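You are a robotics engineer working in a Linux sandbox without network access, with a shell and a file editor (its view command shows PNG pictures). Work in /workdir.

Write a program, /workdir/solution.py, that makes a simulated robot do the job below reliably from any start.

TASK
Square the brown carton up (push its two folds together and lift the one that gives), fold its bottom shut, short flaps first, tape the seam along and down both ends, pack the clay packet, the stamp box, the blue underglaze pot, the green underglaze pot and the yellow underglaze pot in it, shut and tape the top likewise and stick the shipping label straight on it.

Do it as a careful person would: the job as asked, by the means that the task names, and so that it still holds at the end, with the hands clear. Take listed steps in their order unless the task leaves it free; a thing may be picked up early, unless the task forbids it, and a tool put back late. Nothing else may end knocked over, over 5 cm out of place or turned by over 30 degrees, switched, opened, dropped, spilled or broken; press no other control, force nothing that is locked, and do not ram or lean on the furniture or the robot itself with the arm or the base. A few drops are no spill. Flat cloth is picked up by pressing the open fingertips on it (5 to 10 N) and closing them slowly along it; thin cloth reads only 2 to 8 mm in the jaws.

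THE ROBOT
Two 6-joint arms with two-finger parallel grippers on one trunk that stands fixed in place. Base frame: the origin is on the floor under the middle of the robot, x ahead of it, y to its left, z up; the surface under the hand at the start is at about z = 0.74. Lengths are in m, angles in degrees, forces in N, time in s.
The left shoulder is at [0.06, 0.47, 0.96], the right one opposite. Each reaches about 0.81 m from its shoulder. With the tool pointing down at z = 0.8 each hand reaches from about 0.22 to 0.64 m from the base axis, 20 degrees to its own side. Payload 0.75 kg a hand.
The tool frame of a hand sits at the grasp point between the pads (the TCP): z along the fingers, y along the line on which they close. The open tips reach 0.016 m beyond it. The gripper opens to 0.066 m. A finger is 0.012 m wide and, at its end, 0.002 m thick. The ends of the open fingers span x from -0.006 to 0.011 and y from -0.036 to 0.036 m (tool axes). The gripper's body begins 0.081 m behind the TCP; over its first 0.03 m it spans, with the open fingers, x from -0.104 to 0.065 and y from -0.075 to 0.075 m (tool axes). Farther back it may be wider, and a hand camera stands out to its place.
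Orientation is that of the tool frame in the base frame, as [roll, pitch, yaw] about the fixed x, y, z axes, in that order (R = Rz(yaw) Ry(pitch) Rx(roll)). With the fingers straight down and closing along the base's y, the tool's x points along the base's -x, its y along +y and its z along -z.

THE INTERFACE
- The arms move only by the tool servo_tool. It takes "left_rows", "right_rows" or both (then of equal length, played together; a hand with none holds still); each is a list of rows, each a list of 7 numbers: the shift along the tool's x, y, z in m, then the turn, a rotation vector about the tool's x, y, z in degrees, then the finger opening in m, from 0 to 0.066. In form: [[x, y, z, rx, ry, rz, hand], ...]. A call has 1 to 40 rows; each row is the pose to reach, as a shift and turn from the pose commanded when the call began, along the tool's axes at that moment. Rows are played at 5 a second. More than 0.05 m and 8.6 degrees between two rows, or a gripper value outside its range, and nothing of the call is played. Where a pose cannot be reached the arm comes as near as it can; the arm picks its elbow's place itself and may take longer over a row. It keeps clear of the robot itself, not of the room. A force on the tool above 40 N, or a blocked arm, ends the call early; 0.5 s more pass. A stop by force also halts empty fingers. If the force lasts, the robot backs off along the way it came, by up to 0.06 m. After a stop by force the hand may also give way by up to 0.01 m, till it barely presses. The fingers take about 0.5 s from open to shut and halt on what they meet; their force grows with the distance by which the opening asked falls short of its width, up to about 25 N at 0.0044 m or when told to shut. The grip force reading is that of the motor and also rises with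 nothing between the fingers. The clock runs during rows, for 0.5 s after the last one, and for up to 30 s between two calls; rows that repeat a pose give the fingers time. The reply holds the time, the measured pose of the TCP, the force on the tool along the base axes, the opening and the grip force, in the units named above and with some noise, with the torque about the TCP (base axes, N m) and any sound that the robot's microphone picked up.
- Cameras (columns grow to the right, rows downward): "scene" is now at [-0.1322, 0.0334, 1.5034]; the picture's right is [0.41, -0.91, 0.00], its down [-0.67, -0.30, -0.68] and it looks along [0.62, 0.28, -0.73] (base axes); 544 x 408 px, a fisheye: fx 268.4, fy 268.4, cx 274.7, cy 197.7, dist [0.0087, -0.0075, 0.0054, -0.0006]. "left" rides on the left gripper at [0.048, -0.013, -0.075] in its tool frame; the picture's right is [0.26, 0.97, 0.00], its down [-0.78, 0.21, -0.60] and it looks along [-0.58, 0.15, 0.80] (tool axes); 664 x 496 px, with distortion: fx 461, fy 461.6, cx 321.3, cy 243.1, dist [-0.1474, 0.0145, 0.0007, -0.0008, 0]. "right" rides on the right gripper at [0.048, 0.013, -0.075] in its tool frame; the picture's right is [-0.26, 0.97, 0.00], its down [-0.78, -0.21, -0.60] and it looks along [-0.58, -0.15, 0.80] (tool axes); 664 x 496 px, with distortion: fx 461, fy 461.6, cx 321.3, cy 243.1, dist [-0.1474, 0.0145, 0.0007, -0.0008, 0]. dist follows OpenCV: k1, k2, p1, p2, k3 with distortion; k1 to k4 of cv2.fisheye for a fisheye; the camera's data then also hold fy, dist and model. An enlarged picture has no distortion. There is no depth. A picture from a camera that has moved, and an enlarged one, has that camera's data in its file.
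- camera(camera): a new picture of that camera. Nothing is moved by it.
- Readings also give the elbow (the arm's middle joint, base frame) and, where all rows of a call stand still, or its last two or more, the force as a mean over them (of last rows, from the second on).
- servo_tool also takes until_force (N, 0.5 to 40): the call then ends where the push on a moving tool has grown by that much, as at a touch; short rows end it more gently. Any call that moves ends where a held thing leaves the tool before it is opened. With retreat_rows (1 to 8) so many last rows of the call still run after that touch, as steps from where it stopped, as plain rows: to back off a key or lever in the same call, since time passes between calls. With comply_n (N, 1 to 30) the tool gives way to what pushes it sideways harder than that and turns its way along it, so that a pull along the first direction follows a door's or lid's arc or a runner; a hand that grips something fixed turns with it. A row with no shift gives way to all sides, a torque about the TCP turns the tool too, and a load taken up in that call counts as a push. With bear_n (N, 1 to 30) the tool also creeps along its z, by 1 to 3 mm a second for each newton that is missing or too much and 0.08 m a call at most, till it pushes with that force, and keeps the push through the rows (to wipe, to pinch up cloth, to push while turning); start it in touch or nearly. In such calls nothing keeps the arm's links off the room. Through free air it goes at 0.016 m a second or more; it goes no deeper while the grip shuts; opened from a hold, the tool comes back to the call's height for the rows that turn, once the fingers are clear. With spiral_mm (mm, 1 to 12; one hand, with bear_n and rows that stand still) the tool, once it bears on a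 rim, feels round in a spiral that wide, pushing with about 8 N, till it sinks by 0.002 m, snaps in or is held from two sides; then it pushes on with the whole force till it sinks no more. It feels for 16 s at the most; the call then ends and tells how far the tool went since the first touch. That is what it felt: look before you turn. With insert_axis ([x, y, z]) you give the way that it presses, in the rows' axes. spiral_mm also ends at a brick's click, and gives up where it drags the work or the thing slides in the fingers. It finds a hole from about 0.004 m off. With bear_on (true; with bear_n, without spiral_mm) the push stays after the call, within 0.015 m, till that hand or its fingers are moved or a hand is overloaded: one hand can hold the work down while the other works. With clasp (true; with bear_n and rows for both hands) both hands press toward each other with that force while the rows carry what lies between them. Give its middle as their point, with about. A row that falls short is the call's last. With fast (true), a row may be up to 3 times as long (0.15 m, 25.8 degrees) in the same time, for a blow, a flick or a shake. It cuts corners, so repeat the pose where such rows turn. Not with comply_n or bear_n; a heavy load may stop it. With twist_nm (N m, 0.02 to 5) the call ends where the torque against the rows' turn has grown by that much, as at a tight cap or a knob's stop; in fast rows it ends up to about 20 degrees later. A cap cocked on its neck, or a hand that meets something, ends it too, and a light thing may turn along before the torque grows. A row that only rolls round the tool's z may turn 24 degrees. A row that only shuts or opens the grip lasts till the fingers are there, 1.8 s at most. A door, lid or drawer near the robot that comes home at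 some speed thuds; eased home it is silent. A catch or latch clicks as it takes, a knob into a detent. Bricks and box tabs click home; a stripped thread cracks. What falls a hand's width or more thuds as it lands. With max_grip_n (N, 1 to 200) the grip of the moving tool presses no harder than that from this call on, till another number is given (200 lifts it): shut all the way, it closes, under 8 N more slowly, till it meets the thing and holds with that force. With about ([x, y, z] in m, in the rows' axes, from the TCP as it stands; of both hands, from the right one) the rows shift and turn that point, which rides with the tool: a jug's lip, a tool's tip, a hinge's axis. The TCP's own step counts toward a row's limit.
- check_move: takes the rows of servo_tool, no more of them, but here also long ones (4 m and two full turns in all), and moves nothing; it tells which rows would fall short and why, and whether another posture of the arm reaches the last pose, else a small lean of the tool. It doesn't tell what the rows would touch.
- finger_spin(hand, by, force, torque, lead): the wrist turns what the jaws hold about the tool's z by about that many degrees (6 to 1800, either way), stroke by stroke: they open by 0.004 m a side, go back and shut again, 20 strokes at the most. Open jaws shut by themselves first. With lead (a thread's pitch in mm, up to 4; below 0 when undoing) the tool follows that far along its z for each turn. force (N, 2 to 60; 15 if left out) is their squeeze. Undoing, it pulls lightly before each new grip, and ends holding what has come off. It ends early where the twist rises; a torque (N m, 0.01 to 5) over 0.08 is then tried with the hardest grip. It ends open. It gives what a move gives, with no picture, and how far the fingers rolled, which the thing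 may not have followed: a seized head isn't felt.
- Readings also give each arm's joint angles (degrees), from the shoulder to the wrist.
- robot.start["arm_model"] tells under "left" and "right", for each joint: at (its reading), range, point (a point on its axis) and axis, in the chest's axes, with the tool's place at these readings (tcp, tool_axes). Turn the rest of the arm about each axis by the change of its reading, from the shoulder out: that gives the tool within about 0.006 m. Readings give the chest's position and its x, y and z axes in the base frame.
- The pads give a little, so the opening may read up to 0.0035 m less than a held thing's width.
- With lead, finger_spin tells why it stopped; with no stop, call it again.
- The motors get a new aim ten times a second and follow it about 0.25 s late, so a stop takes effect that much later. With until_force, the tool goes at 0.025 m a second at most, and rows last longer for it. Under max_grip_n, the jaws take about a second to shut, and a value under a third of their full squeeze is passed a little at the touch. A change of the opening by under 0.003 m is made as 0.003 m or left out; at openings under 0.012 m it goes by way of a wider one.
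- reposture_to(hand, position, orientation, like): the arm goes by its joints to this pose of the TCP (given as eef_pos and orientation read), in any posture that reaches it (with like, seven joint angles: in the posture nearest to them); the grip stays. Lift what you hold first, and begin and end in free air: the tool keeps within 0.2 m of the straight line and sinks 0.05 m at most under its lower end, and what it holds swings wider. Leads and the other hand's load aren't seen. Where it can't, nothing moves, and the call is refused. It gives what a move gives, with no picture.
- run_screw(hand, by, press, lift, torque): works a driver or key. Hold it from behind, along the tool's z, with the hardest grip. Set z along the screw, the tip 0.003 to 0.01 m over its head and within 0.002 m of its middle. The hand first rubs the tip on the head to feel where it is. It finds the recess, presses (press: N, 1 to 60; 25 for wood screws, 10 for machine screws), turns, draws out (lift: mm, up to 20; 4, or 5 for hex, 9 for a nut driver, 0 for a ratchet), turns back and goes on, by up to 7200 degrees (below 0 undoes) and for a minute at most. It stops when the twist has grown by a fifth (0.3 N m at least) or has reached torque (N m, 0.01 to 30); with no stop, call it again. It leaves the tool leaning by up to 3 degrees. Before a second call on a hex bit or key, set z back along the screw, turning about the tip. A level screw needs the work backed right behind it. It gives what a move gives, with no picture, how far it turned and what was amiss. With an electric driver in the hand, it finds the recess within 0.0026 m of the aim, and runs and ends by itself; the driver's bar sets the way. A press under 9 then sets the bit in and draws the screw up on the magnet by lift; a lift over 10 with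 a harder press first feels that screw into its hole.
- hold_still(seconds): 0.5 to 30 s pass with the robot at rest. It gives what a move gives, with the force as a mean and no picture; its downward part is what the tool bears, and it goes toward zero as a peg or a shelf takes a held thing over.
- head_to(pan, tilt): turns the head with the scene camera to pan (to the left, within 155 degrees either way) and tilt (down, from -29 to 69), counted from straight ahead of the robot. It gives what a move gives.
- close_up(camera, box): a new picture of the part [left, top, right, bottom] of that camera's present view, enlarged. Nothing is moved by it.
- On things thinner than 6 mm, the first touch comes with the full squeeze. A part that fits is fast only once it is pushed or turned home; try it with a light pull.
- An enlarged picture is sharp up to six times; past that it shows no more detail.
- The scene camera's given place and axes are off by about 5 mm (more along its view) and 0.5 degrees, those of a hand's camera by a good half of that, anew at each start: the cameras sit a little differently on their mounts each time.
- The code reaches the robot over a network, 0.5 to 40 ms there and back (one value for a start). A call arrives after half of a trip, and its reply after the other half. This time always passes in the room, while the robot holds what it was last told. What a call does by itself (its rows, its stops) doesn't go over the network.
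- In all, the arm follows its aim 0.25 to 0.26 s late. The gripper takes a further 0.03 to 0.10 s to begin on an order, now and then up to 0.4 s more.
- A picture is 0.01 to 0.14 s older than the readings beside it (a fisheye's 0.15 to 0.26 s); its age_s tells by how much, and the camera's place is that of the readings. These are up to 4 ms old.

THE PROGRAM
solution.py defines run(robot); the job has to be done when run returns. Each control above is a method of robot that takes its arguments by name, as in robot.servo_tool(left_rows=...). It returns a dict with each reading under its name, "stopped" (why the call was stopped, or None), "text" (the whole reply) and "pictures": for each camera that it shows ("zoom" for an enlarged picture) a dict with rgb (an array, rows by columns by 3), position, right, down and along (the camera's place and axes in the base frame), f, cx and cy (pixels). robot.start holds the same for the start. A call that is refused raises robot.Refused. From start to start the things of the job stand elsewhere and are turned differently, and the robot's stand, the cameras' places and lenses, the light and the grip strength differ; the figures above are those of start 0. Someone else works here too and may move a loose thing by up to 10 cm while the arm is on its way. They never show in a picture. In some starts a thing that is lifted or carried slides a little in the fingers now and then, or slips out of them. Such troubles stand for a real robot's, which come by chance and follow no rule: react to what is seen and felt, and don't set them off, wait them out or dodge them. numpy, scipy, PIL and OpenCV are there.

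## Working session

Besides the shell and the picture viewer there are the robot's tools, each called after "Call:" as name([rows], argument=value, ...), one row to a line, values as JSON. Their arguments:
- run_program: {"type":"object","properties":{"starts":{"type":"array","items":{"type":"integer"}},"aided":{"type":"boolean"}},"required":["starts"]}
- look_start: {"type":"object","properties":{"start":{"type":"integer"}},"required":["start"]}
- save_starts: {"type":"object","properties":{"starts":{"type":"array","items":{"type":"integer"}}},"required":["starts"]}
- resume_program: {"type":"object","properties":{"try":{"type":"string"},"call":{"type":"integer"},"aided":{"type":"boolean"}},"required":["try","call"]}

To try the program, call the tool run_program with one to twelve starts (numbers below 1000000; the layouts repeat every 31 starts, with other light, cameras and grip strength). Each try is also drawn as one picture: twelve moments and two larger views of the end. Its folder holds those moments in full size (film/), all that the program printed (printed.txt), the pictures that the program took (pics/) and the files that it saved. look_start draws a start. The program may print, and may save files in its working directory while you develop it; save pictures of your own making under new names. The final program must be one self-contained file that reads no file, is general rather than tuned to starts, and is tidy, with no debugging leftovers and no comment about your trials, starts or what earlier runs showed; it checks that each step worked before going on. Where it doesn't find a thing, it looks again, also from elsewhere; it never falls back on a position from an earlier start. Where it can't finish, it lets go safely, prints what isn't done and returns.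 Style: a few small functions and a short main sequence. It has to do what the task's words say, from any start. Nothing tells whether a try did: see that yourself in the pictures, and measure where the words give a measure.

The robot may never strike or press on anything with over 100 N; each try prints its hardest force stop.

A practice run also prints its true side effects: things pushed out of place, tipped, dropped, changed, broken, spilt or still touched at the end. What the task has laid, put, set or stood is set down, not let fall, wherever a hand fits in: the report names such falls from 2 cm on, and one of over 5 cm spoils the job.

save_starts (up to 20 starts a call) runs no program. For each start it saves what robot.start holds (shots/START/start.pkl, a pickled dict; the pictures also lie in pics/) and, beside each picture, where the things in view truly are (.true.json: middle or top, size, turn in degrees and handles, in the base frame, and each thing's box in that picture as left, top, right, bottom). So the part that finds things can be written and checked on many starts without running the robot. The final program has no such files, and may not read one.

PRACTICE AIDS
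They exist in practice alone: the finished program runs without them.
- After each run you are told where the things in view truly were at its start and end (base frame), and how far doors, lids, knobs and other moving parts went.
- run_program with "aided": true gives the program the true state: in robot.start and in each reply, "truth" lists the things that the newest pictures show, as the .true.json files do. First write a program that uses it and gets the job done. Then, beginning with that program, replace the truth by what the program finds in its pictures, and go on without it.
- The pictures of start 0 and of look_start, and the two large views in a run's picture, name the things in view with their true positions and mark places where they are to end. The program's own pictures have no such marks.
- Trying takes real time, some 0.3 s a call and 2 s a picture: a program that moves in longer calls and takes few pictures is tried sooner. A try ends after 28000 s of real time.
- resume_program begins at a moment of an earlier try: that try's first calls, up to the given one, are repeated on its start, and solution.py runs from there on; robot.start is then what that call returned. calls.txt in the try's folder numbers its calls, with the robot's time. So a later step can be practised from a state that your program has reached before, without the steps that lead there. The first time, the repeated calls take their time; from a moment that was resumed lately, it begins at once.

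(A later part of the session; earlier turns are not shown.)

```bash
cd /workdir; cat dev/p1_sight.py
```

```text
# ---------------------------------------------------------------- fitting shapes to pictures

# Points on a thing's edges, the edges' directions, the two faces that meet there, and points on its faces.
Shape = namedtuple('Shape', 'points tangents faces body')
# Where a thing stands, how it is turned, and how well its shape fits there (0 to 1).
Place = namedtuple('Place', 'p yaw score', defaults=(1,))


def line(a, b, count, face=Z, other=None):
    points = a + (b - a) * (np.arange(count)[:, None] + 0.5) / count
    return Shape(points, np.tile(unit(b - a), (count, 1)), np.tile([face, face if other is None else other], (count, 1, 1)), np.zeros((0, 3)))


def joined(*shapes):
    return Shape(*map(np.concatenate, zip(*shapes)))


def outline(corners, count):
    """A level polygon, seen from above."""
    shape = joined(*(line(a, b, count) for a, b in zip(corners, np.roll(corners, -1, axis=0))))
    middle = np.mean(corners, axis=0)
    return shape._replace(body=np.concatenate([middle + (shape.points[::2] - middle) * k for k in (0.5, 0.85)]))


def oblong(length, width, z, centre=ZERO):
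    return np.array([centre + (length * i / 2, width * j / 2, z) for i, j in ((1, 1), (-1, 1), (-1, -1), (1, -1))])


def disc(radius, centre):
    return outline(np.array([centre + heading(a) * radius for a in range(0, 360, 12)]), 1)


def walls(length, width, height, count):
    """The feet and the upright edges of a box on the table."""
    feet, out = oblong(length, width, TABLE), (Y, -X, -Y, X)
    shape = joined(*(line(feet[i], feet[(i + 1) % 4], count, out[i]) for i in range(4)),
                   *(line(feet[i], feet[i] + Z * height, count, out[i], out[i - 1]) for i in range(4)))
    return shape._replace(body=shape.points[:4 * count] * (0.8, 0.8, 1) + Z * height * 0.4)


def cuboid(length, width, height, count=6):
    return joined(outline(oblong(length, width, TABLE + height), count), walls(length, width, height, count // 2))


def hue_mask(picture, hues, saturations, values=(0.15, 2)):
    h, s, v = cv2.split(cv2.cvtColor(smooth(picture), cv2.COLOR_RGB2HSV))
    in_hue = abs(wrap(h - np.mean(hues))) <= np.ptp(hues) / 2
    return in_hue & (s >= saturations[0]) & (s <= saturations[1]) & (v > values[0]) & (v < values[1])


def smooth(picture):
    return cv2.GaussianBlur(picture['rgb'].astype(np.float32) / 255, (0, 0), 0.8)


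def coloured(picture, colour):
    """The mask of one of the COLOURS. The green of the pot is told from the table's by how much purer it is."""
    mask = hue_mask(picture, *COLOURS[colour])
    if colour == 'green':
        purity = np.log(smooth(picture)[..., 1] + 0.05) - np.log(smooth(picture)[..., 0] + 0.05)
        table = coloured(picture, 'table')
        mask &= purity > 0.13 + (np.median(purity[table]) if table.mean() > 0.18 else 0.1)
    return mask


COLOURS = {'table': ((58, 175), (0.07, 0.45)), 'card': ((26, 44), (0.33, 0.75)), 'taped card': ((15, 46), (0.3, 1), (0.03, 2)),
           'orange': ((16, 38), (0.55, 1), (0.3, 2)),
           'red': ((-12, 13), (0.5, 1)), 'yellow': ((45, 66), (0.33, 1), (0.35, 2)), 'green': ((105, 170), (0.22, 1)),
           'blue': ((205, 250), (0.3, 1), (0.25, 2)), 'white': ((0, 360), (0, 0.09), (0.58, 2)), 'pale': ((0, 360), (0, 0.22), (0.6, 2))}


def sampled(picture, image, points):
    """The image's values at these points of space; zero outside it."""
    pixels = project(picture, points).astype(np.float32).reshape(-1, points.shape[-2], 2)
    parts = [cv2.remap(image, part, None, cv2.INTER_LINEAR) for part in np.array_split(pixels, len(pixels) // 30000 + 1)]
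    return np.concatenate(parts).reshape(points.shape[:-1] + image.shape[2:])


def placed(vectors, yaws):
    c, s = (f(yaws).reshape((-1,) + (1,) * (vectors.ndim - 1)) for f in (cos, sin))
    x, y, z = np.moveaxis(vectors, -1, 0)
    return np.stack([c * x - s * y, s * x + c * y, z + 0 * c], axis=-1)


def contrast(picture, image, points, tangents, gap):
    """How much the two sides of each edge differ (0 to 1); what is hidden or out of view counts as undecided."""
    across = np.cross(tangents, points - picture['position'])
    across *= gap / np.linalg.norm(across, axis=-1, keepdims=True)
    a, b = (sampled(picture, image, points + side) for side in (across, -across))
    step = np.linalg.norm(a - b, axis=-1)
    return np.where(np.minimum(a[..., 0], b[..., 0]) <= 0, 0.35, step / (step + 12))


def features(picture, colour, hide_robot=True):
    """Lightness (below zero on the robot), two axes of colour and the mask of the colour looked for."""
    mask = cv2.GaussianBlur(coloured(picture, colour).astype(np.float32), (0, 0), 0.8)
    lab = cv2.cvtColor(smooth(picture), cv2.COLOR_RGB2Lab)
    dark = (lab[..., 0] < 36) & (np.linalg.norm(lab[..., 1:], axis=-1) < 4.5) & hide_robot & (colour != 'white')
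    robot = cv2.morphologyEx(dark.astype(np.uint8), cv2.MORPH_OPEN, np.ones((4, 4)))
    if picture['position'][2] > 1.4:
        plate = outline(PLATE * (0.5, 1, 1) + X * PLATE[0, 0] / 2, 12).points
        cv2.fillPoly(robot, [project(picture, plate).astype(np.int32)], 1)
    lab[cv2.dilate(robot, np.ones((5, 5))) > 0, 0] = -1000
    return np.dstack([lab * np.float32([0.6, 1, 1]), mask * 15])


def rate(picture, image, shape, poses, gap):
    shift = (poses * (1, 1, 0))[:, None]
    points, tangents, faces, body = (placed(part, poses[:, 2]) for part in shape)
    seen = np.einsum('knfi,kni->knf', faces, picture['position'] - points - shift).max(axis=-1) > 0
    edges = np.sum(contrast(picture, image, points + shift, tangents, gap) * seen, axis=1) / seen.sum(axis=1)
    return 0.75 * edges + 0.25 * sampled(picture, image, body + shift)[..., 3].mean(axis=1) / 15


def fit(picture, shape, colour, guesses, span, turn):
    """The Place at which the shape fits best, within span and turn of one of the guesses."""
    image, radius = features(picture, colour), np.linalg.norm(shape.points[:, :2], axis=1).max()
    gap = np.clip(radius / 12, 0.003, 0.008)
    step = vec(gap, gap, np.degrees(gap / radius) * (turn > 0)) * 1.3

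    def around(poses, counts):
        grid = np.stack(np.meshgrid(*(np.arange(-n, n + 1) for n in counts)), axis=-1).reshape(-1, 3)
        return (poses[:, None] + grid * step).reshape(-1, 3)

    poses = around(np.array([(*g.p[:2], g.yaw) for g in guesses]), np.round(vec(span, span, turn) / np.maximum(step, 1e-9)))
    pixel = norm(guesses[0].p - picture['position']) / picture['f']
    for keep in (30, 12, 5, 2, 1):
        scores = np.concatenate([rate(picture, image, shape, part, max(gap, 1.2 * pixel)) for part in np.array_split(poses, len(poses) // 1500 + 1)])
        best = poses[np.argsort(-scores)[:keep]]
        step, gap = step / 2, max(gap / 2, 0.001)
        poses = np.unique(around(best, (1, 1, int(turn > 0))).round(6), axis=0)
    return Place(level(best[0], TABLE), best[0, 2], scores.max())


def blobs(picture, colour, z, least, most=1):
    """Places on the level z of the patches of that colour and size (m2), the largest first."""
    _, _, stats, middles = cv2.connectedComponentsWithStats(coloured(picture, colour).astype(np.uint8))
    points = on_level(picture, middles, z)
    areas = stats[:, cv2.CC_STAT_AREA] * np.sum((points - picture['position']) ** 2, axis=1) / picture['f'] ** 2
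    return [Place(points[i], 0) for i in np.argsort(-areas) if i and least < areas[i] < most]


# ---------------------------------------------------------------- the head's camera

# The robot's own base plate, on which the camera's place and colour cast are checked.
PLATE = oblong(0.4184, 1.2008, 0.8364, vec(-0.03, 0, 0))


def calibration(picture):
    """The shift, the turn and the colour gains that make the plate in the picture look as it is."""
    points, tangents, _, _ = joined(*(line(PLATE[i], PLATE[(i + 1) % 4], n) for i, n in enumerate((25, 40, 25, 60))))
    image = cv2.cvtColor(smooth(picture), cv2.COLOR_RGB2Lab)
    out, offsets, arms = np.cross(tangents, Z), np.linspace(-0.025, 0.025, 101), points - picture['position']
    profiles = np.mean([sampled(picture, image, (points + tangents * along)[:, None] + out[:, None] * offsets[:, None])
                        for along in np.linspace(-0.012, 0.012, 9)], axis=0)
    profiles = cv2.GaussianBlur(profiles, (9, 1), 2)
    steps = np.linalg.norm(profiles[:, 4:] - profiles[:, :-4], axis=-1)
    peaks = (steps[:, 1:-1] > 1.3) & (steps[:, 1:-1] >= steps[:, 2:]) & (steps[:, 1:-1] >= steps[:, :-2])
    misses = offsets[3:-3][peaks.argmax(axis=1)]
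    normals = np.cross(tangents, arms)
    normals /= np.sum(normals * out, axis=1, keepdims=True)
    rows = np.hstack([normals * 0.005, np.cross(arms, normals) * np.radians(0.5)])
    good = (profiles[..., 0].min(axis=1) > 0) & peaks.any(axis=1)
    error = least_squares(lambda e: np.r_[(rows @ e + misses)[good] / 0.001, e * 0.7], np.zeros(6), loss='cauchy').x
    grey = np.median(sampled(picture, smooth(picture), outline(oblong(0.14, 0.5, 0.833, X * 0.1), 12).body[None])[0], axis=0)
    return error[:3] * 0.005, turned(error[3:] * 0.5), np.float32(grey.mean() / grey)


def balanced(picture, gains):
    glare = np.clip((picture['rgb'].astype(np.float32) - 215) / 40, 0, 1)
    return dict(picture, rgb=np.minimum(picture['rgb'] * (gains + (np.maximum(gains, 1) - gains) * glare), 255))


def corrected(picture, shift, turn, gains):
    return repositioned(balanced(picture, gains), picture['position'] + shift, turn)


# ---------------------------------------------------------------- finding the things

LENGTH, WIDTH, HEIGHT, FLAP, BOARD = 0.22, 0.15, 0.104, 0.075, 0.0035
BOTTOM_UP, TOP_UP = TABLE + 0.187, TABLE + 0.111

# The lying carton: the middle of its lowest wall, the way from its left fold to its right one, and how far it is open.
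Tube = namedtuple('Tube', 'p yaw angle')
# The upright carton: the middle of its upper rim, the way of its long walls (to the left) and of its short ones.
# The flaps' angles count inward from upright: the far one, the right one, the near one and the left one.
Box = namedtuple('Box', 'top t s flaps', defaults=(np.zeros(4),))


def box_at(top, degrees, skew=0):
    return Box(top, heading(degrees), heading(degrees - 90 + skew))


FLAT = outline(oblong(0.376, 0.259, TABLE + 0.009), 14)
LABEL_LEVEL = TABLE + 0.075
LABEL = outline(oblong(0.114, 0.076, LABEL_LEVEL), 10)
# The gun's axes: x from where its handle is gripped to its nose, z up as it lies on its side.
HANDLE, HUB, ROLLER = vec(-0.047, 0, 0), vec(0.077, 0.026, 0), vec(0.183, -0.033, 0)
GUN = joined(disc(0.054, Z * 0.793)._replace(body=np.zeros((0, 3))), disc(0.0375, Z * 0.796), outline(oblong(0.13, 0.021, 0.784, HANDLE - HUB), 10))
HELD_GUN = joined(*(disc(radius, centre + Z * z)._replace(body=np.zeros((0, 3))) for radius, centre, z in ((0.054, HUB, 0.024), (0.012, ROLLER, 0.025))),
                  disc(0.0375, HUB + Z * 0.027), line(ROLLER + vec(0.012, 0, -0.024), ROLLER + vec(0.012, 0, 0.024), 12))

# The width is what the jaws take, at the height grasp.
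Kind = namedtuple('Kind', 'width length height grasp weight colour shape')
Good = namedtuple('Good', 'p yaw score kind')


def packet(width, length, height, weight, colour):
    return Kind(width, length, height, 0.031, weight, colour, cuboid(width, length, height))


def standing_pot(colour):
    return Kind(0.042, 0.042, 0.046, 0.038, 0.8, colour, disc(0.021, Z * (TABLE + 0.046)))


def lying_pot(colour):
    """Its sides at the height of its axis, and the rims of its ends."""
    ends = [Z * (TABLE + 0.021) + Y * y for y in (-0.023, 0.023)]
    rim = [(X * cos(a) + Z * sin(a)) * 0.021 for a in range(0, 361, 30)]
    shape = joined(*(line(ends[0] + rim[k], ends[1] + rim[k], 8) for k in (0, 6)),
                   *(line(end + a, end + b, 1, unit(a + b), Y * np.sign(end[1])) for end in ends for a, b in zip(rim, rim[1:])))
    return Kind(0.042, 0.046, 0.042, 0.03, 0.8, colour, shape._replace(body=np.array([end * (1, 0.88, 1) + point for end in ends for point in rim[1:6]])))


GOODS = {'stamp box': [packet(0.05, 0.075, 0.032, 0.6, 'orange')], 'clay packet': [packet(0.052, 0.085, 0.038, 3, 'pale')],
         **{colour + ' pot': [standing_pot(colour), lying_pot(colour)] for colour in ('yellow', 'blue', 'green')}}


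def from_above(picture, colour, xs, ys):
    """The mask of a colour on a grid of the table's level."""
    return sampled(picture, coloured(picture, colour).astype(np.float32), np.stack(np.broadcast_arrays(xs[:, None], ys, TABLE), axis=-1)) > 0.5


def find_table(picture):
    """The near edge and the left edge of the work table."""
    xs, ys = np.arange(0.2, 0.7, 0.004), np.arange(-0.5, 0.6, 0.004)
    green = from_above(picture, 'table', xs, ys)
    near = xs[np.argmax(green[:, ys < 0.22].mean(axis=1) > 0.2)]
    return near, ys[green[(xs > near) & (xs < near + 0.3)].mean(axis=0) > 0.3].max(initial=0)


def best_fit(picture, shape, colour, guesses, span, turn, least=0.45):
    place = fit(picture, shape, colour, guesses[:5], span, turn) if guesses else None
    return place if place and place.score > least else None


def find_flat(picture, near, left):
    xs, ys = np.arange(near, near + 0.42, 0.005), np.arange(-0.65, left, 0.005)
    i, j = np.nonzero(from_above(picture, 'card', xs, ys))
    guesses = [Place(vec(np.median(xs[i]), np.median(ys[j]), TABLE), -70)] if len(i) > 1000 else []
    return best_fit(picture, FLAT, 'card', guesses, 0.06, 90)


def find_label(picture):
    guesses = [g for g in blobs(picture, 'white', LABEL_LEVEL, 0.002, 0.012) if 0.4 < g.p[0] < 0.8 and -0.15 < g.p[1] < 0.4]
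    return best_fit(picture, LABEL, 'white', guesses, 0.03, 50, 0.55)


def paper(picture):
    """The picture with the label all white, print and all, and the rest dark."""
    pale = hue_mask(picture, (0, 360), (0, 0.2), (0.5, 2)) & ~hue_mask(picture, (80, 175), (0.09, 1))
    mask = (pale | coloured(picture, 'red')).astype(np.uint8)
    size = int(0.012 * picture['f'])
    mask = cv2.morphologyEx(mask, cv2.MORPH_CLOSE, cv2.getStructuringElement(cv2.MORPH_ELLIPSE, (size, size)))
    return dict(picture, rgb=np.dstack([mask * 200 + 50] * 3))


def find_held_label(picture, corner, yaw):
    """The near right corner of the label that hangs from the left hand."""
    at, droop = Z * corner[2], sloped(X, 36)
    shape = joined(line(at, at + Y * 0.03, 12), line(at, at + droop * 0.025, 6))
    body = np.array([at + droop * a + Y * b for a, b in product((0.003, 0.012), (0.003, 0.012, 0.024))])
    return best_fit(paper(picture), shape._replace(body=body), 'white', [Place(corner, yaw)], 0.024, 20, 0.62)


def find_gun(picture):
    guesses = [g for g in blobs(picture, 'red', 0.796, 0.0015) if g.p[1] < -0.25]
    place = best_fit(picture, GUN, 'red', guesses, 0.015, 70)
    return place and place._replace(p=level(place.p - rot(Z, place.yaw) @ HUB, TABLE + 0.029))


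def is_round(kind):
    return kind.width == kind.length


def fit_good(picture, kinds, guesses, span, expected=None):
    """The one of these kinds that fits best; the expected one is turned much as the guess says."""
< truncated lines 289-291 >
...rn = 0 if is_round(kind) else 10 if kind is expected else 90
        place = best_fit(picture, kind.shape, kind.colour, guesses, span, turn, 0.55 if is_round(kind) and kind is not expected else 0.4)
        found += [Good(*place, kind)] if place else []
    return max(found, key=lambda good: good.score, default=None)


def find_good(picture, kinds, allowed):
    """Where one of the goods is, among the points that are allowed."""
    orange, colour = kinds[0].colour == 'orange', kinds[0].colour.replace('pale', 'white')
    guesses = [g for g in blobs(picture, colour, TABLE + 0.03, 0.0002 if orange else 0.0003, 0.008) if allowed(g.p)]
    return fit_good(picture, kinds, guesses, 0.04 if orange else 0.02)


def carton_faces(foot, t, s, up, height, flaps):
    """A corner and two sides of each wall and each upper flap, for many cartons at once."""
    corners = [foot + t * i * (LENGTH + BOARD) / 2 + s * j * (WIDTH + BOARD) / 2 for i, j in ((1, 1), (-1, 1), (-1, -1), (1, -1), (1, 1))]
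    faces = []
    for k, (a, b) in enumerate(zip(corners, corners[1:])):
        rise, angle = up * (height - 0.004 * (k % 2)), flaps[:, k:k + 1]
        inward = np.cross(b - a, up) / norm((b - a)[0])
        hinge = a + rise + (up * np.maximum(sin(angle), 0) + inward * np.maximum(-sin(angle), 0) / 2) * BOARD
        faces += [(a, b - a, rise), (hinge, b - a, FLAP * (up * cos(angle) + inward * sin(angle)))]
    return np.array([np.broadcast_arrays(*face) for face in faces], np.float32).transpose(2, 0, 1, 3)


def standing(z, numbers):
    """The numbers are x, y, the seam's heading, the skew and the four flaps' angles."""
    box = box_at(numbers[:, :2] @ [X, Y] + Z * TABLE, numbers[:, 2:3], numbers[:, 3:4])
    return carton_faces(*box[:3], Z, z - TABLE, numbers[:, 4:])


def lying(numbers):
    """The numbers are those of a Tube."""
    yaw, angle = numbers[:, 2:3], numbers[:, 3:4]
    s, up = heading(yaw) * cos(angle) + Z * sin(angle), heading(yaw - 90)
    foot = numbers[:, :2] @ [X, Y] + Z * (TABLE + 0.006) + s * WIDTH / 2 - up * 0.131
    return carton_faces(foot, heading(yaw), s, up, BOTTOM_UP - TABLE, 0 * numbers)


def in_view(picture, faces, points):
    sides = np.concatenate([faces[:, :, 1:], np.cross(faces[:, :, 1:2], faces[:, :, 2:])], axis=2)
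    eye, seen = ((p - faces[:, :, :1]) @ np.linalg.inv(sides) for p in (np.float32(picture['position']), points[:, None]))
    share = eye[..., 2:] / (eye[..., 2:] - seen[..., 2:] + 1e-9)
    across, along, _ = np.moveaxis(abs(eye + (seen - eye) * share - 0.5), -1, 0)
    return ~np.any((share[..., 0] < 0.992) & (across < 0.51) & (along < 0.51), axis=1)


def edge_fit(picture, image, faces, gap):
    """How much better than chance the edges in view show in the picture. A hinge counts as far as its flap is bent."""
    steps = (np.arange(8) + 0.5) / 8
    marks = np.float32([(1, *pair) for step in steps for pair in ((step, 0), (step, 1), (0, step), (1, step))])
    points = (marks @ faces).reshape(len(faces), -1, 3)
    tangents = (np.tile(np.float32([Y, Y, Z, Z]), (len(steps), 1)) @ faces).reshape(points.shape)
    weights = np.tile([(1, 0, 0.5, 0.5), (1, 1, 0.5, 0.5)], (len(faces), 4, len(steps)))
    weights[:, 1::2, ::4] = np.linalg.norm(np.cross(faces[:, 1::2, 2], unit(faces[0, 0, 2])), axis=-1)[..., None] / FLAP
    weights = weights.reshape(len(faces), -1) * in_view(picture, faces, points)
    return np.mean((contrast(picture, image, points, tangents, gap) - 0.35) * weights, axis=1) * 2


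def outline_fit(picture, image, faces):
    """How much more card than other things the faces cover in the picture, as a share of the carton's size."""
    gain = cv2.resize((image[..., 3] / 7.5 - 1) * (image[..., 0] > 0), None, fx=0.25, fy=0.25, interpolation=cv2.INTER_AREA)
    corners = project(picture, np.array([(1, 0, 0), (1, 1, 0), (1, 1, 1), (1, 0, 1)]) @ faces)
    gains = []
    for quads in np.int32(corners.reshape(len(faces), -1, 4, 2) * 4 - 6):
        cover = np.zeros(gain.shape, np.uint8)
        for quad in quads:
            cv2.fillConvexPoly(cover, quad, 1, shift=4)
        gains.append(gain[cover > 0].sum())
    return np.array(gains) / (0.25 * 0.25 * picture['f'] / norm(faces[0, 0, 0] - picture['position'])) ** 2


def refined(score, guess, spread):
    """The numbers, about spread from the guess, with the best score(many numbers, gap) as the edges' gap narrows."""
    random, middle, scatter = np.random.default_rng(0), np.zeros(len(guess)), np.eye(len(guess)) * 4
    for gap in np.geomspace(0.009, 0.0018, 22):
        tries = random.multivariate_normal(middle, scatter, 240)
        best = tries[np.argsort(0.005 * np.log1p(tries ** 2).sum(axis=1) - score(guess + tries * spread, gap))[:24]]
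        scatter = 0.5 * scatter + 0.5 * (best - middle).T @ (best - middle) / len(best)
        middle = best.mean(axis=0)
    return guess + middle * spread


def fit_carton(picture, faces_of, guess, spread):
    """The numbers at which faces_of(numbers) is most like the picture, and how well its edges show there."""
    image = features(picture, 'taped card')

    def score(numbers, gap):
        faces = faces_of(numbers)
        return edge_fit(picture, image, faces, gap) + outline_fit(picture, image, faces) * gap * 50

    numbers = refined(score, guess, spread)
    return numbers, edge_fit(picture, image, faces_of(numbers[None]), 0.0018)[0]


def fit_held(picture, shape, colour, origin, axes, pivot, spread):
    """The origin, the axes and the score of a thing in the hand, which may have slid and turned about pivot."""
    image = features(picture, colour, False)

    def moved(numbers, points):
        turns = (axes @ turned(numbers[:, 3:])).transpose(0, 2, 1)
        return (points - pivot) @ turns + origin + (pivot + numbers[:, None, :3]) @ axes.T

    def score(numbers, gap):
        points = moved(numbers, shape.points)
        edges = contrast(picture, image, points, moved(numbers, shape.points + shape.tangents) - points, gap * 0.7)
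        return 0.75 * edges.mean(axis=1) + 0.25 * sampled(picture, image, moved(numbers, shape.body))[..., 3].mean(axis=1) / 15

    best = refined(score, np.zeros(6), spread)[None]
    return moved(best, ZERO[None])[0, 0], axes @ turned(best[0, 3:]), score(best, 0.0018)[0]


def find_held_gun(picture, origin, axes, grip):
    """Its origin and its axes, if it hangs about as expected."""
    spread = vec(0.002, 0.002, 0.003, 2, 6, 1)
    seen, turn, score = max((fit_held(picture, HELD_GUN, 'red', origin, axes, grip, spread * k) for k in (1, 1.4, 1.9)), key=lambda fit: fit[2])
    log('   gun score', round(score, 2), mm(seen + turn @ ROLLER - origin - axes @ ROLLER))
    return (seen, turn) if score > 0.57 and norm(seen - origin + (turn - axes) @ ROLLER) < 0.05 else None


def patch_shift(picture, image, inner, outer):
    """The level shift at which the image is full at the inner points and empty at the outer ones, or None."""
    steps = np.arange(-0.05, 0.0505, 0.001)
    shifts = (steps[:, None, None] * X + steps[:, None] * Y).reshape(-1, 1, 3)
    full, empty = (sampled(picture, image, shifts + np.reshape(points, (-1, 3))).mean(axis=1) for points in (inner, outer))
    scores = full - empty - np.linalg.norm(shifts[:, 0], axis=1) * 2
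    log('   patch score', round(scores.max(), 2))
    return shifts[scores.argmax(), 0] if scores.max() > 0.35 else None


SPOKES = np.array([heading(a) for a in range(0, 360, 20)])


def roller_shift(picture, guess, axes):
    """How far the gun's roller is from the guess, going by its black end."""
    dark, spokes = np.clip((0.337 - smooth(picture).max(axis=-1)) * 6, 0, 1), SPOKES @ axes.T
    end = guess + np.outer(np.where(spokes @ (guess - picture['position']) > 0, 0.028, 0.024), axes @ Z)
    return patch_shift(picture, dark, [end + spokes * 0.005, end + spokes * 0.01], end + spokes * 0.015)


def hub_shift(picture, guess, axes):
    """The same, going by the hub, which is redder than the tape round it."""
    hue, saturation, _ = cv2.split(cv2.cvtColor(smooth(picture), cv2.COLOR_RGB2HSV))
    red = np.clip((29 - abs(wrap(hue))) / 9, 0, 1) * (saturation > 0.4)
    hub, spokes = guess + axes @ (HUB - ROLLER + Z * 0.027), SPOKES @ axes.T
    return patch_shift(picture, red, [hub + spokes * 0.018, hub + spokes * 0.032], hub + spokes * 0.046)


def tape_shows(picture, box):
    """Whether the seam and its line down the near wall differ in colour from the card beside them."""
    lab = cv2.cvtColor(smooth(picture), cv2.COLOR_RGB2Lab)

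    def differences(points):
        on, beside = (sampled(picture, lab, points[:, None] + np.outer(offsets, box.s)).mean(axis=1) for offsets in ((-0.012, 0, 0.012), (-0.045, 0.045)))
        return np.linalg.norm(on - beside, axis=1)

    seam = differences(box.top + np.outer(np.linspace(-0.09, 0.09, 10), box.t))
    wall = differences(box.top + box.t * (LENGTH / 2 + BOARD) - np.outer((0.012, 0.02, 0.028, 0.036), Z))
    log('   shows', ii(seam), ii(wall))
    return np.mean(seam > 6) > 0.75 and wall.min() > 8


def far_tape_shows(picture, box):
    """Whether a band of deeper colour than the card runs down the far wall, near its middle."""
    saturation = cv2.cvtColor(smooth(picture), cv2.COLOR_RGB2HSV)[..., 1]
    middle = box.top - box.t * (LENGTH / 2 + BOARD) - np.outer((0.015, 0.025, 0.035), Z)
    across = sampled(picture, saturation, middle[:, None] + np.outer(np.linspace(-0.048, 0.048, 9), box.s))
    deeper = across[:, 3:6] - np.maximum(across[:, :3], across[:, 6:])
    log('   far', ii(deeper.min(axis=0) * 100))
    return deeper.min(axis=0).max() > 0.1


def find_tube(picture, guess, spread):
    for least in (spread, vec(0.025, 0.025, 10, 20), vec(0.04, 0.08, 10, 25)):
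        numbers, score = fit_carton(picture, lying, vec(*guess.p[:2], *guess[1:]), np.maximum(spread, least))
        if score > 0.045:
            return Tube(level(numbers, TABLE), *numbers[2:])


def find_box(picture, guess):
    """The carton as it is expected; where that fits badly, with its flaps at other angles or farther off."""
    z, best, highest = guess.top[2], None, 0.018
    for spread in (vec(0.012, 0.012, 5, 5, *[8] * 4), vec(0.012, 0.012, 5, 5, *[30] * 4), vec(0.04, 0.04, 14, 8, *[15] * 4)):
        numbers, score = fit_carton(picture, partial(standing, z), vec(*guess.top[:2], azimuth(guess.t), 0, *guess.flaps), spread)
        log('   score', round(score, 3), ii(numbers[4:]))
        if score > highest:
            best, highest = box_at(level(numbers, z), *numbers[2:4])._replace(flaps=numbers[4:]), score + 0.003
        if highest > 0.075:
            break
    return best


# A thing on the table that hands and carton are to stay clear of; its length lies along yaw.
Block = namedtuple('Block', 'p yaw length width height')


def clearance(points, blocks):
    """The least distance of the points from the blocks; below zero inside."""
    least = 1
    for block in blocks:
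        local = (np.reshape(points, (-1, 3)) - level(block.p, TABLE)) @ rot(Z, block.yaw)
        q = abs(local) - (block.length / 2, block.width / 2, block.height)
        least = min(least, np.min(np.linalg.norm(np.maximum(q, 0), axis=1) + np.minimum(q.max(axis=1), 0)))
    return least


class Bench:
    """What has been seen of the table and the things on it."""

    def __init__(self, bot):
        self.bot, self.goods, self.tube, self.box = bot, {}, None, None
        bot.rest(*bot.arms)
        bot.look()
        self.near, self.left = find_table(bot.scene)
        self.see_label()
        self.gun_home = self.see_gun()
        self.see_flat()

    def see_label(self):
        self.label = self.bot.find('label', find_label, vec(self.near + 0.33, self.left - 0.18, LABEL_LEVEL), 0.22, [self.bot.left])
        return self.label

    def see_gun(self):
        self.gun = self.bot.find('tape gun', find_gun, vec(self.near + 0.23, self.left - 0.84, TABLE), 0.3, [self.bot.right])
        return self.gun

    def see_flat(self):
        self.flat = self.bot.find('carton', lambda picture: find_flat(picture, self.near, self.left),
                                  vec(self.near + 0.19, self.left - 0.5, TABLE), 0.38, self.bot.arms)
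        return self.flat

    def see_tube(self, spread):
        self.bot.rest(*self.bot.arms)
        self.tube = self.bot.find('carton', lambda picture: find_tube(picture, self.tube, spread), self.tube.p + heading(self.tube.yaw) * 0.05, 0.28)
        return self.tube

    def see_box(self, long, short, free=None):
        """Look at the upright carton, whose flaps should stand at these angles; the free arms (else both) make way."""
        self.bot.rest(*(self.bot.arms if free is None else free))
        far, near = np.broadcast_to(long, 2)
        guess = self.box._replace(flaps=(far, short, near, short))
        self.box = self.bot.find('carton', lambda picture: find_box(picture, guess), guess.top - Z * 0.05, 0.24)
        return self.box

    def see_carton(self):
        if self.box:
            self.see_box(self.box.flaps[::2], self.box.flaps[1::2].mean())
        elif self.tube:
            self.see_tube(vec(0.02, 0.02, 8, 30))

    def station(self, z):
        """Where the carton is shut and taped."""
        return box_at(vec(max(0.39, self.near + 0.09), -0.09, z), 138)

    def packing_place(self):
        x = max(0.36, self.near + 0.08)
        return box_at(vec(x, 0.06 + (x - 0.36) / 2, TOP_UP), 90)

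    def seek(self, picture, name):
        last = self.goods.get(name)

        def allowed(p):
            on_table = 0.2 < p[0] < self.near + 0.43 and -0.35 < p[1] < self.left
            return ((on_table or (last and norm((p - last.p)[:2]) < 0.14))
                    and clearance(level(p, TABLE), self.blocks(name)[1:]) > 0.005
                    and norm(p - level(self.feeder().p, p[2])) > 0.055)
        return find_good(picture, GOODS[name] if last else GOODS[name][:1], allowed)

    def see_goods(self):
        picture = self.bot.zoom(vec(self.near + 0.2, self.left - 0.22, TABLE), 0.34)
        for name in GOODS:
            self.goods[name] = self.seek(picture, name) or self.see_good(name)

    def see_good(self, name, free=()):
        last = self.goods.get(name)
        point, radius = (last.p, 0.2) if last else (vec(self.near + 0.2, self.left - 0.3, TABLE), 0.4)
        self.goods[name] = self.bot.find(name, lambda picture: self.seek(picture, name), point, radius, free)
        return self.goods[name]

    def feeder(self):
        return Block(self.label.p + heading(self.label.yaw) * 0.014, self.label.yaw, 0.145, 0.12, 0.078)

    def blocks(self, but=None):
        """The feeder, the part of the next table that is in use, and the goods."""
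        in_use = [Block(vec(self.near + x + 0.3, self.left + y + 0.3, 0), 0, 0.6, 0.6, height) for x, y, height in ((0.13, 0.245, 0.1), (0.195, 0.16, 0.08))]
        return [self.feeder(), *in_use] + [Block(good.p, good.yaw, *good.kind[:3]) for name, good in self.goods.items() if name != but]
```

View /workdir/tmp/m.png

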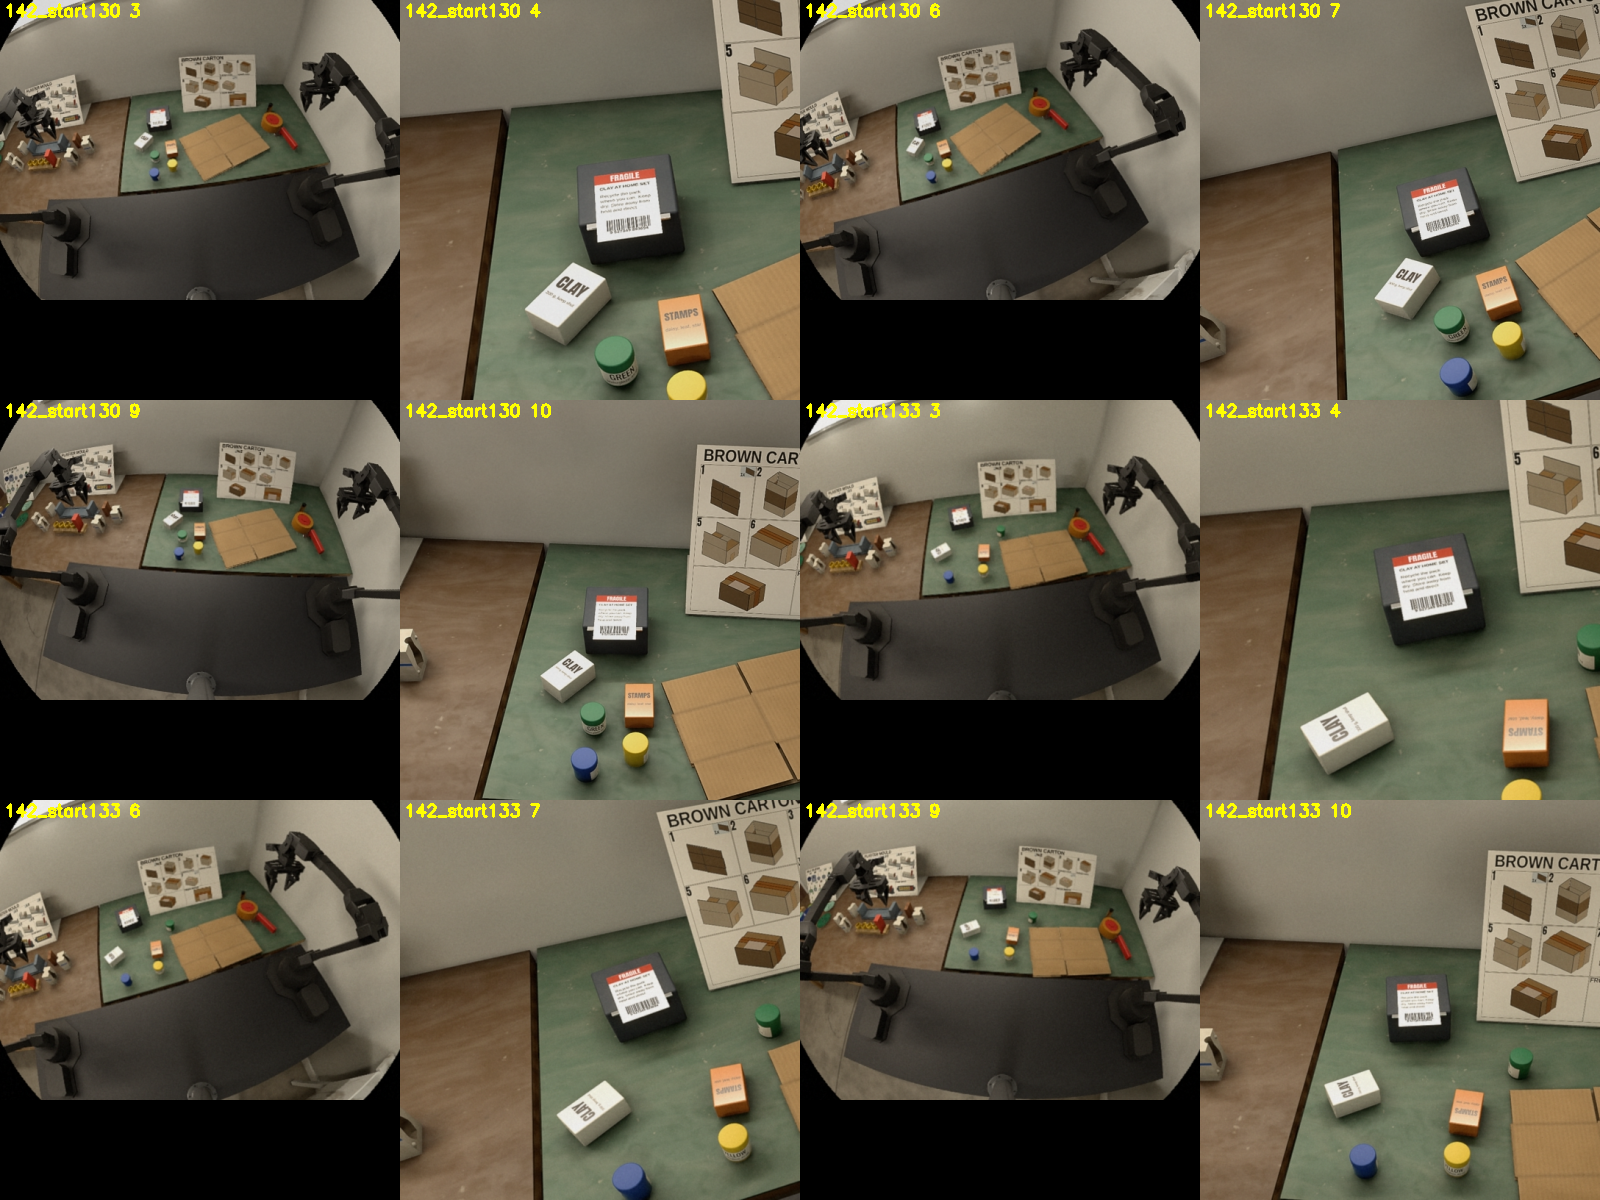

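```bash
cd /workdir; cat dev/p0_base.py
```

```text
"""Set a flat carton up, tape its bottom, pack it, tape its top and stick the label on.

The steps are listed in STEPS, at the end of the file. Things are found by fitting their outlines to the pictures,
and the arms are led by a model of their soft joints. Lengths are in m, angles in degrees and forces in N.
"""
from collections import namedtuple
from contextlib import suppress
from functools import partial
from itertools import chain, product

import cv2
import numpy as np
from scipy.optimize import least_squares
from scipy.spatial.transform import Rotation

TABLE = 0.74
X, Y, Z = np.eye(3)
ZERO = np.zeros(3)


class Failure(Exception):
    """A step did not work."""


class Blocked(Failure):
    """An arm has met something."""


class Unseen(Failure):
    """A thing is not to be found in the pictures."""


class Astray(Failure):
    """The tape gun has left its way."""


class Dropped(Failure):
    """What a hand carried has slipped out of it."""


# ---------------------------------------------------------------- geometry

def vec(*values):
    return np.array(values, float)


def norm(v):
    return float(np.linalg.norm(v))


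def unit(v):
    return np.asarray(v, float) / norm(v)


def cos(degrees):
    return np.cos(np.radians(degrees))


def sin(degrees):
    return np.sin(np.radians(degrees))


def wrap(degrees, period=360):
    return (degrees + period / 2) % period - period / 2


def heading(degrees):
    return X * cos(degrees) + Y * sin(degrees)


def azimuth(v):
    return float(np.degrees(np.arctan2(v[1], v[0])))


def level(p, z=0.0):
    return vec(p[0], p[1], z)


def turned(rotvec):
    return Rotation.from_rotvec(rotvec, degrees=True).as_matrix()


def rot(axis, degrees):
    return turned(unit(axis) * degrees)


def rotvec(R):
    return Rotation.from_matrix(R).as_rotvec(degrees=True)


def frame(z, y=None, x=None):
    """Tool axes with the fingers along z, and y or x as near as can be to the one given."""
    z = unit(z)
    y = unit(np.cross(z, x) if y is None else y - np.dot(y, z) * z)
    return np.column_stack([np.cross(y, z), y, z])


def sloped(direction, degrees):
    """A level direction, tipped down."""
    return direction * cos(degrees) - Z * sin(degrees)


DOWN = frame(-Z, Y)


# ---------------------------------------------------------------- arms

UPPER_ARM, FOREARM, HAND, BEND = 0.3058, 0.3, 0.1997, 11.27
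TIP, OPEN, REACH = 0.016, 0.066, 0.58
JOINT_RANGE = np.array([[-172, 172], [-100, 68], [5, 175], [-172, 172], [-102, 124], [-172, 172]])
STIFFNESS = vec(75, 230, 160, 100, 170, 12)
FRICTION = vec(0.25, 0.5, 0.38, 0.14, 0.12, 0.38)
SAG = vec(0, 0.4, 0.1, 0, 0, 0)

# A waypoint: place, axes, opening, and the force that the hand is to exert. None keeps what was.
Way = namedtuple('Way', 'p R grip push', defaults=(None,) * 4)


class Arm:
    """The readings, the aim and the kinematics of one arm."""

    def __init__(self, side, reply):
        self.side, self.sign = side, 1 if side == 'left' else -1
        self.shoulder = vec(0.06, 0.47 * self.sign, 0.96)
        self.errors = np.zeros(12)  # of the joints' readings, of the camera's place and of its axes
        self.hold(0, ZERO, ZERO)
        self.read(reply)
        self.aim_here(min(self.width, OPEN))

    def read(self, reply):
        key = self.side + '_'
        if key + 'eef_pos' in reply:
            self.as_read = (np.array(reply[key + 'eef_pos']), Rotation.from_euler('xyz', reply[key + 'orientation'], degrees=True).as_matrix())
            self.force = np.array(reply[key + 'contact_force'])
            self.width = reply[key + 'width']
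            self.q = np.array(reply[key + 'joint angles'])[[0, 1, 3, 4, 5, 6]]
            self.p, self.R = self.amended(*self.as_read, self.q, self.errors)

    def amended(self, p, R, q, errors):
        """The true place and axes of something on the hand that is read at p, R."""
        (p0, R0), (p1, R1) = self.chain(q)[:2], self.chain(q + errors[:6])[:2]
        return p1 + R1 @ R0.T @ (p - p0), R1 @ R0.T @ R

    def camera(self, picture, q, errors):
        """The hand's picture with its camera where it truly is."""
        tool = self.chain(q)[1]
        p, turn = self.amended(picture['position'] + tool @ errors[6:9], turned(tool @ errors[9:]), q, errors)
        return repositioned(picture, p, turn)

    def hold(self, weight, middle, lever):
        """The weight in the hand, its middle and the point that pushes (tool axes)."""
        self.weight, self.middle, self.lever = weight, middle, lever

    def aim_here(self, grip):
        self.goal = Way(self.p, self.R, grip, ZERO)
        self.command = self.as_read
        self.goal_q, self.slack = self.q + self.errors[:6], np.zeros(6)

    def chain(self, q):
        """The tool's place and axes, the joints' axes and a point on each."""
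        base = rot(Z, -self.sign * q[0])
        elbow = self.shoulder + base @ rot(Y, q[1] + BEND) @ Z * UPPER_ARM
        fore = base @ rot(Y, q[1] + q[2])
        wrist = elbow + fore @ Z * FOREARM
        roll = fore @ rot(Z, -self.sign * q[3])
        R = roll @ rot(Y, q[4]) @ rot(Z, -self.sign * q[5])
        axes = [-self.sign * Z, base @ Y, base @ Y, -self.sign * fore @ Z, roll @ Y, -self.sign * R @ Z]
        return wrist + R @ Z * HAND, R, np.array(axes), np.array([self.shoulder] * 2 + [elbow] + [wrist] * 3)

    def solve(self, p, R, near=None):
        """Joint angles for a pose (those nearest to near, else with the wrist bent down), or None."""
        w = p - R @ Z * HAND - self.shoulder
        d = norm(w)
        if not 0.1 < d < UPPER_ARM + FOREARM - 0.003:
            return None
        lean = np.degrees(np.arctan2(norm(w[:2]), w[2]))
        upper = lean - np.degrees(np.arccos((UPPER_ARM ** 2 + d * d - FOREARM ** 2) / (2 * UPPER_ARM * d))) - BEND
        fore = lean + np.degrees(np.arccos((FOREARM ** 2 + d * d - UPPER_ARM ** 2) / (2 * FOREARM * d)))
        M = (rot(Z, azimuth(w)) @ rot(Y, fore)).T @ R
        found = []
        for s in (1, -1):
            q = vec(-self.sign * azimuth(w), upper, fore - upper, -self.sign * azimuth(s * M[:, 2]),
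                    s * np.degrees(np.arccos(np.clip(M[2, 2], -1, 1))), -self.sign * azimuth(s * M[2] * (-1, 1, 1)))
            if np.all((q - self.errors[:6] > JOINT_RANGE[:, 0]) & (q - self.errors[:6] < JOINT_RANGE[:, 1])):
                found.append(q)
        return min(found, key=lambda q: q[4] < 0 if near is None else norm(q - near), default=None)

    def compensate(self, way):
        """The pose to command so that the soft joints come to rest at way and exert its push."""
        q = self.solve(way.p, way.R, self.goal_q)
        if q is None:
            return self.amended(way.p, way.R, self.goal_q, -self.errors)
        self.slack = np.clip(self.slack + (q - self.goal_q) * 4, -FRICTION, FRICTION)
        self.goal_q = q
        _, _, axes, points = self.chain(q)
        torque = sum(np.sum(axes * np.cross(way.p + way.R @ at - points, force), axis=1)
                     for at, force in ((self.lever, way.push), (self.middle, Z * self.weight)))
        return self.chain(q - self.errors[:6] + self.slack - SAG + np.degrees(torque / STIFFNESS))[:2]

    def trim(self, gain=0.8):
        """Take what the free arm misses its goal by as an offset of the command."""
        p, R = self.command
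        self.command = (p + gain * (self.p - self.goal.p), turned(gain * rotvec(self.R @ self.goal.R.T)) @ R)

    def tip(self):
        return self.p + self.R @ Z * TIP

    def reaches(self, way):
        """Whether the arm gets there at ease, with its wrist bent down."""
        if not 0.2 < norm(way.p - way.R @ Z * HAND - self.shoulder) < 0.594:
            return False
        q = self.solve(way.p, way.R)
        return q is not None and q[1] < 66.5 and 15 < q[4] < 118 and abs(q[5]) < 150

    def touch(self, point, R, grip=None, push=None):
        """The waypoint with the fingertips at point; the hand leans from R as far as its reach needs."""
        axis = np.cross(R @ Z, point - self.shoulder)
        for lean in range(45):
            leant = rot(axis, lean) @ R
            wrist = point - leant @ Z * (HAND + TIP) - self.shoulder
            if norm(wrist) < REACH + min(0, 0.15 * (wrist[2] + 0.03)):
                break
        return Way(point - leant @ Z * TIP, leant, grip, push)


def between(a, b, t):
    return Way(a.p + (b.p - a.p) * t, turned(rotvec(b.R @ a.R.T) * t) @ a.R, b.grip, a.push + (b.push - a.push) * t)


def at_tip(point, R, grip=None, push=None, across=0.0):
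    """The waypoint that puts the fingertips (or the point across from their middle) at point."""
    return Way(point - R @ vec(0, across, TIP), R, grip, push)


class Robot:
    """Both arms and the cameras."""

    def __init__(self, api):
        self.api = api
        self.left, self.right = Arm('left', api.start), Arm('right', api.start)
        self.arms = (self.left, self.right)
        self.scene, self.correction, self.heard = None, None, []

    def call(self, name, **arguments):
        reply = getattr(self.api, name)(**arguments)
        for arm in self.arms:
            arm.read(reply)
        self.heard += [sound for line in reply['text'].splitlines() if line.startswith('heard:') for sound in line[6:].replace(',', ' ').split()]
        return reply

    def gets_through(self, paths, speed=0.08, turn=30, **options):
        """Play {arm: waypoints} together, waypoint by waypoint. False if the arms were stopped."""
        paths = {arm: [path] if isinstance(path, Way) else list(path) for arm, path in paths.items()}
        steps, last = [], {arm: arm.goal for arm in paths}
        for i in range(max(map(len, paths.values()))):
            ends = {arm: Way(*(old if new is None else new for new, old in zip(path[min(i, len(path) - 1)], last[arm])))
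                    for arm, path in paths.items()}
            seconds = max(max(norm(ends[a].p - last[a].p) / speed, norm(rotvec(ends[a].R @ last[a].R.T)) / turn,
                              norm(ends[a].push - last[a].push) / 15) for a in paths)
            count = max(1, int(np.ceil(seconds * 5 - 1e-6)))
            steps += [{a: between(last[a], ends[a], (k + 1) / count) for a in paths} for k in range(count)]
            last = ends
        while steps:
            part, steps = steps[:32], steps[32:]
            stopped = self.play(part, options)
            if stopped and 'held thing' not in stopped:
                return False
            if stopped and any(arm.weight and arm.side in stopped for arm in paths):
                raise Dropped('a thing slipped out of the hand')
            if stopped:
                misses = [sum(norm(step[arm].p - arm.p) + norm(step[arm].R - arm.R) / 10 for arm in paths) for step in part]
                steps = part[np.argmin(misses) + 1:] + steps
        return True

    def play(self, steps, options):
        tracks = {arm: [(*arm.compensate(step[arm]), step[arm].grip) for step in steps] for arm in steps[0]}
        gap = max(max(norm(t[0][0] - a.command[0]) / 0.045, norm(rotvec(t[0][1] @ a.command[1].T)) / 8)
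                  for a, t in tracks.items())
        rows = {}
        for arm, track in tracks.items():
            p0, R0 = arm.command
            first = [(*between(Way(p0, R0, 0, ZERO), Way(*track[0][:2], 0, ZERO), k / np.ceil(gap))[:2], track[0][2])
                     for k in range(1, int(np.ceil(gap)))]
            rows[arm.side + '_rows'] = [[*map(float, R0.T @ (p - p0)), *map(float, rotvec(R0.T @ R)), float(grip)]
                                        for p, R, grip in first + track]
        reply = self.call('servo_tool', **rows, **options)
        if 'the measured one' in (reply['stopped'] or ''):
            for arm in self.arms:
                arm.command = arm.as_read
        for arm, track in tracks.items():
            arm.goal, arm.command = steps[-1][arm], track[-1][:2]
            if reply['stopped']:
                arm.aim_here(arm.goal.grip)
            elif abs(arm.q[3] - arm.goal_q[3]) > 120:
                arm.goal_q = arm.q + arm.errors[:6]
        return reply['stopped']

    def move(self, paths, speed=0.08, turn=30, **options):
        if not self.gets_through(paths, speed, turn, **options):
            raise Blocked('an arm met something on its way')

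    def fly(self, paths, speed=0.17, turn=36):
        """A move through free air."""
        self.move(paths, speed, turn)
        for arm in paths:
            arm.trim()

    def flip_wrist(self, arm, q):
        """Rows can stall where the wrist is straight, so the robot goes to the angles q by its own joints."""
        readings = q - arm.errors[:6]
        p, R = arm.chain(readings)[:2]
        with suppress(self.api.Refused):
            reply = self.call('reposture_to', hand=arm.side, position=p.tolist(), orientation=Rotation.from_matrix(R).as_euler('xyz', degrees=True).tolist(), like=np.insert(readings, 2, 0).tolist())
            arm.aim_here(arm.goal.grip)
            if reply['stopped']:
                raise Blocked('an arm met something on its way')
            arm.command = (p, R)

    def swing(self, goals, speed=0.17, near=None):
        """Go to {arm: waypoint} by the joints."""
        goals = {arm: arm.touch(way.p + way.R @ Z * TIP, *way[1:]) if arm.solve(way.p, way.R) is None else way for arm, way in goals.items()}
        ends = {arm: arm.solve(way.p, way.R, near) for arm, way in goals.items()}
        if any(q is None for q in ends.values()):
            raise Failure('a pose is out of reach')
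        for arm, q in ends.items():
            if q[4] * arm.goal_q[4] < 0:
                self.flip_wrist(arm, q)
        poses = {arm: [arm.chain(arm.goal_q + (q - arm.goal_q) * t)[:2] for t in np.linspace(0, 1, 201)]
                 for arm, q in ends.items()}
        pace = np.max([[max(norm(b[0] - a[0]) / speed, norm(rotvec(b[1] @ a[1].T)) / 36) for a, b in zip(ps, ps[1:])]
                       for ps in poses.values()], axis=0).cumsum()
        marks = np.searchsorted(pace, np.linspace(0, pace[-1], int(pace[-1] * 5.5) + 2)[1:] - 1e-9) + 1
        self.fly({arm: [Way(*ps[k], goals[arm].grip, goals[arm].push) for k in marks] for arm, ps in poses.items()},
                 speed * 1.1, 39)

    def look(self, pan=-8, tilt=52):
        """Turn the head, and check its camera on the base plate."""
        self.call('head_to', pan=pan, tilt=tilt)
        picture = self.call('camera', camera='scene')['pictures']['scene']
        self.correction = calibration(picture)
        self.scene = corrected(picture, *self.correction)

    def picture(self, arm):
        picture = self.call('camera', camera=arm.side)['pictures'][arm.side]
        return arm.camera(balanced(picture, self.correction[2]), arm.q, arm.errors)

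    def zoom(self, point, radius):
        """An enlarged picture from the head's camera of what lies within radius of point."""
        u, v = project(self.scene, point)[0]
        half = radius / norm(point - self.scene['position']) * self.scene['f']
        height, width = self.scene['rgb'].shape[:2]
        box = [max(0, u - half), max(0, v - half), min(width - 1, u + half), min(height - 1, v + half)]
        return corrected(self.call('close_up', camera='scene', box=[int(b) for b in box])['pictures']['zoom'], *self.correction)

    def rest(self, *arms):
        """Take these arms up and out of the way."""
        goals = {arm: Way(vec(0.3, 0.47 * arm.sign, 1.08), DOWN, OPEN, ZERO) for arm in arms}
        if all(norm(arm.goal.p - way.p) < 0.001 for arm, way in goals.items()):
            return
        low = [arm for arm in arms if arm.goal.p[2] < 1.0]
        if low:
            self.fly({arm: arm.touch(level(arm.tip(), min(1.02, arm.p[2] + 0.12)), arm.goal.R, None, ZERO) for arm in low})
        self.swing(goals)

    def back_off(self, *arms):
        """Set down what these hands hold, open them, draw them back the way they point and take them away."""
        for arm in arms:
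            if arm.weight:
                arm.hold(0, ZERO, ZERO)
                self.gets_through({arm: Way(level(arm.p, TABLE + 0.03), arm.R, None, ZERO)}, 0.04, until_force=14)
        self.gets_through({arm: [Way(arm.p, arm.R, min(OPEN, arm.width + 0.025), ZERO)] * 4 + [arm.touch(arm.tip() - arm.R @ Z * 0.06 + Z * 0.02, arm.R)]
                           for arm in arms}, 0.06, max_grip_n=200)
        self.rest(*arms)

    def find(self, name, finder, point, radius, free=()):
        """What finder makes of a picture round point; failing that, with the free arms away and the head turned."""
        for attempt in range(3):
            if attempt:
                if free:
                    self.rest(*free)
                self.look(-8 + 12 * (-1) ** attempt, 52 + 2 * attempt)
            found = finder(self.zoom(point, radius + 0.05 * attempt))
            if found:
                return found
        raise Unseen(f'the {name} is not to be seen')


# ---------------------------------------------------------------- cameras

def lens(picture):
    matrix = np.array([[picture['f'], 0, picture['cx']], [0, picture.get('fy', picture['f']), picture['cy']], [0, 0, 1]])
    axes = np.array([picture['right'], picture['down'], picture['along']], float)
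    return matrix, np.array(picture.get('dist', np.zeros(5)), float), axes


def repositioned(picture, position, turn):
    return dict(picture, position=position, **{axis: turn @ picture[axis] for axis in ('right', 'down', 'along')})


def project(picture, points):
    matrix, dist, axes = lens(picture)
    q = (np.reshape(points, (-1, 3)) - picture['position']) @ axes.T
    flat = q[:, :2] / np.maximum(q[:, 2:], 1e-3)
    if picture.get('model') == 'fisheye':
        return cv2.fisheye.distortPoints(flat[:, None], matrix, dist)[:, 0]
    r2 = np.minimum(np.sum(flat ** 2, axis=1, keepdims=True), 2)
    return flat * (1 + dist[0] * r2 + dist[1] * r2 ** 2) * matrix.diagonal()[:2] + matrix[:2, 2]


def rays(picture, pixels):
    matrix, dist, axes = lens(picture)
    undistort = cv2.fisheye.undistortPoints if picture.get('model') == 'fisheye' else cv2.undistortPoints
    flat = undistort(np.array(pixels, float).reshape(-1, 1, 2), matrix, dist)[:, 0]
    return flat @ axes[:2] + axes[2]


def on_level(picture, pixels, z):
    d = rays(picture, pixels)
    return picture['position'] + d * ((z - picture['position'][2]) / d[:, 2:])
```

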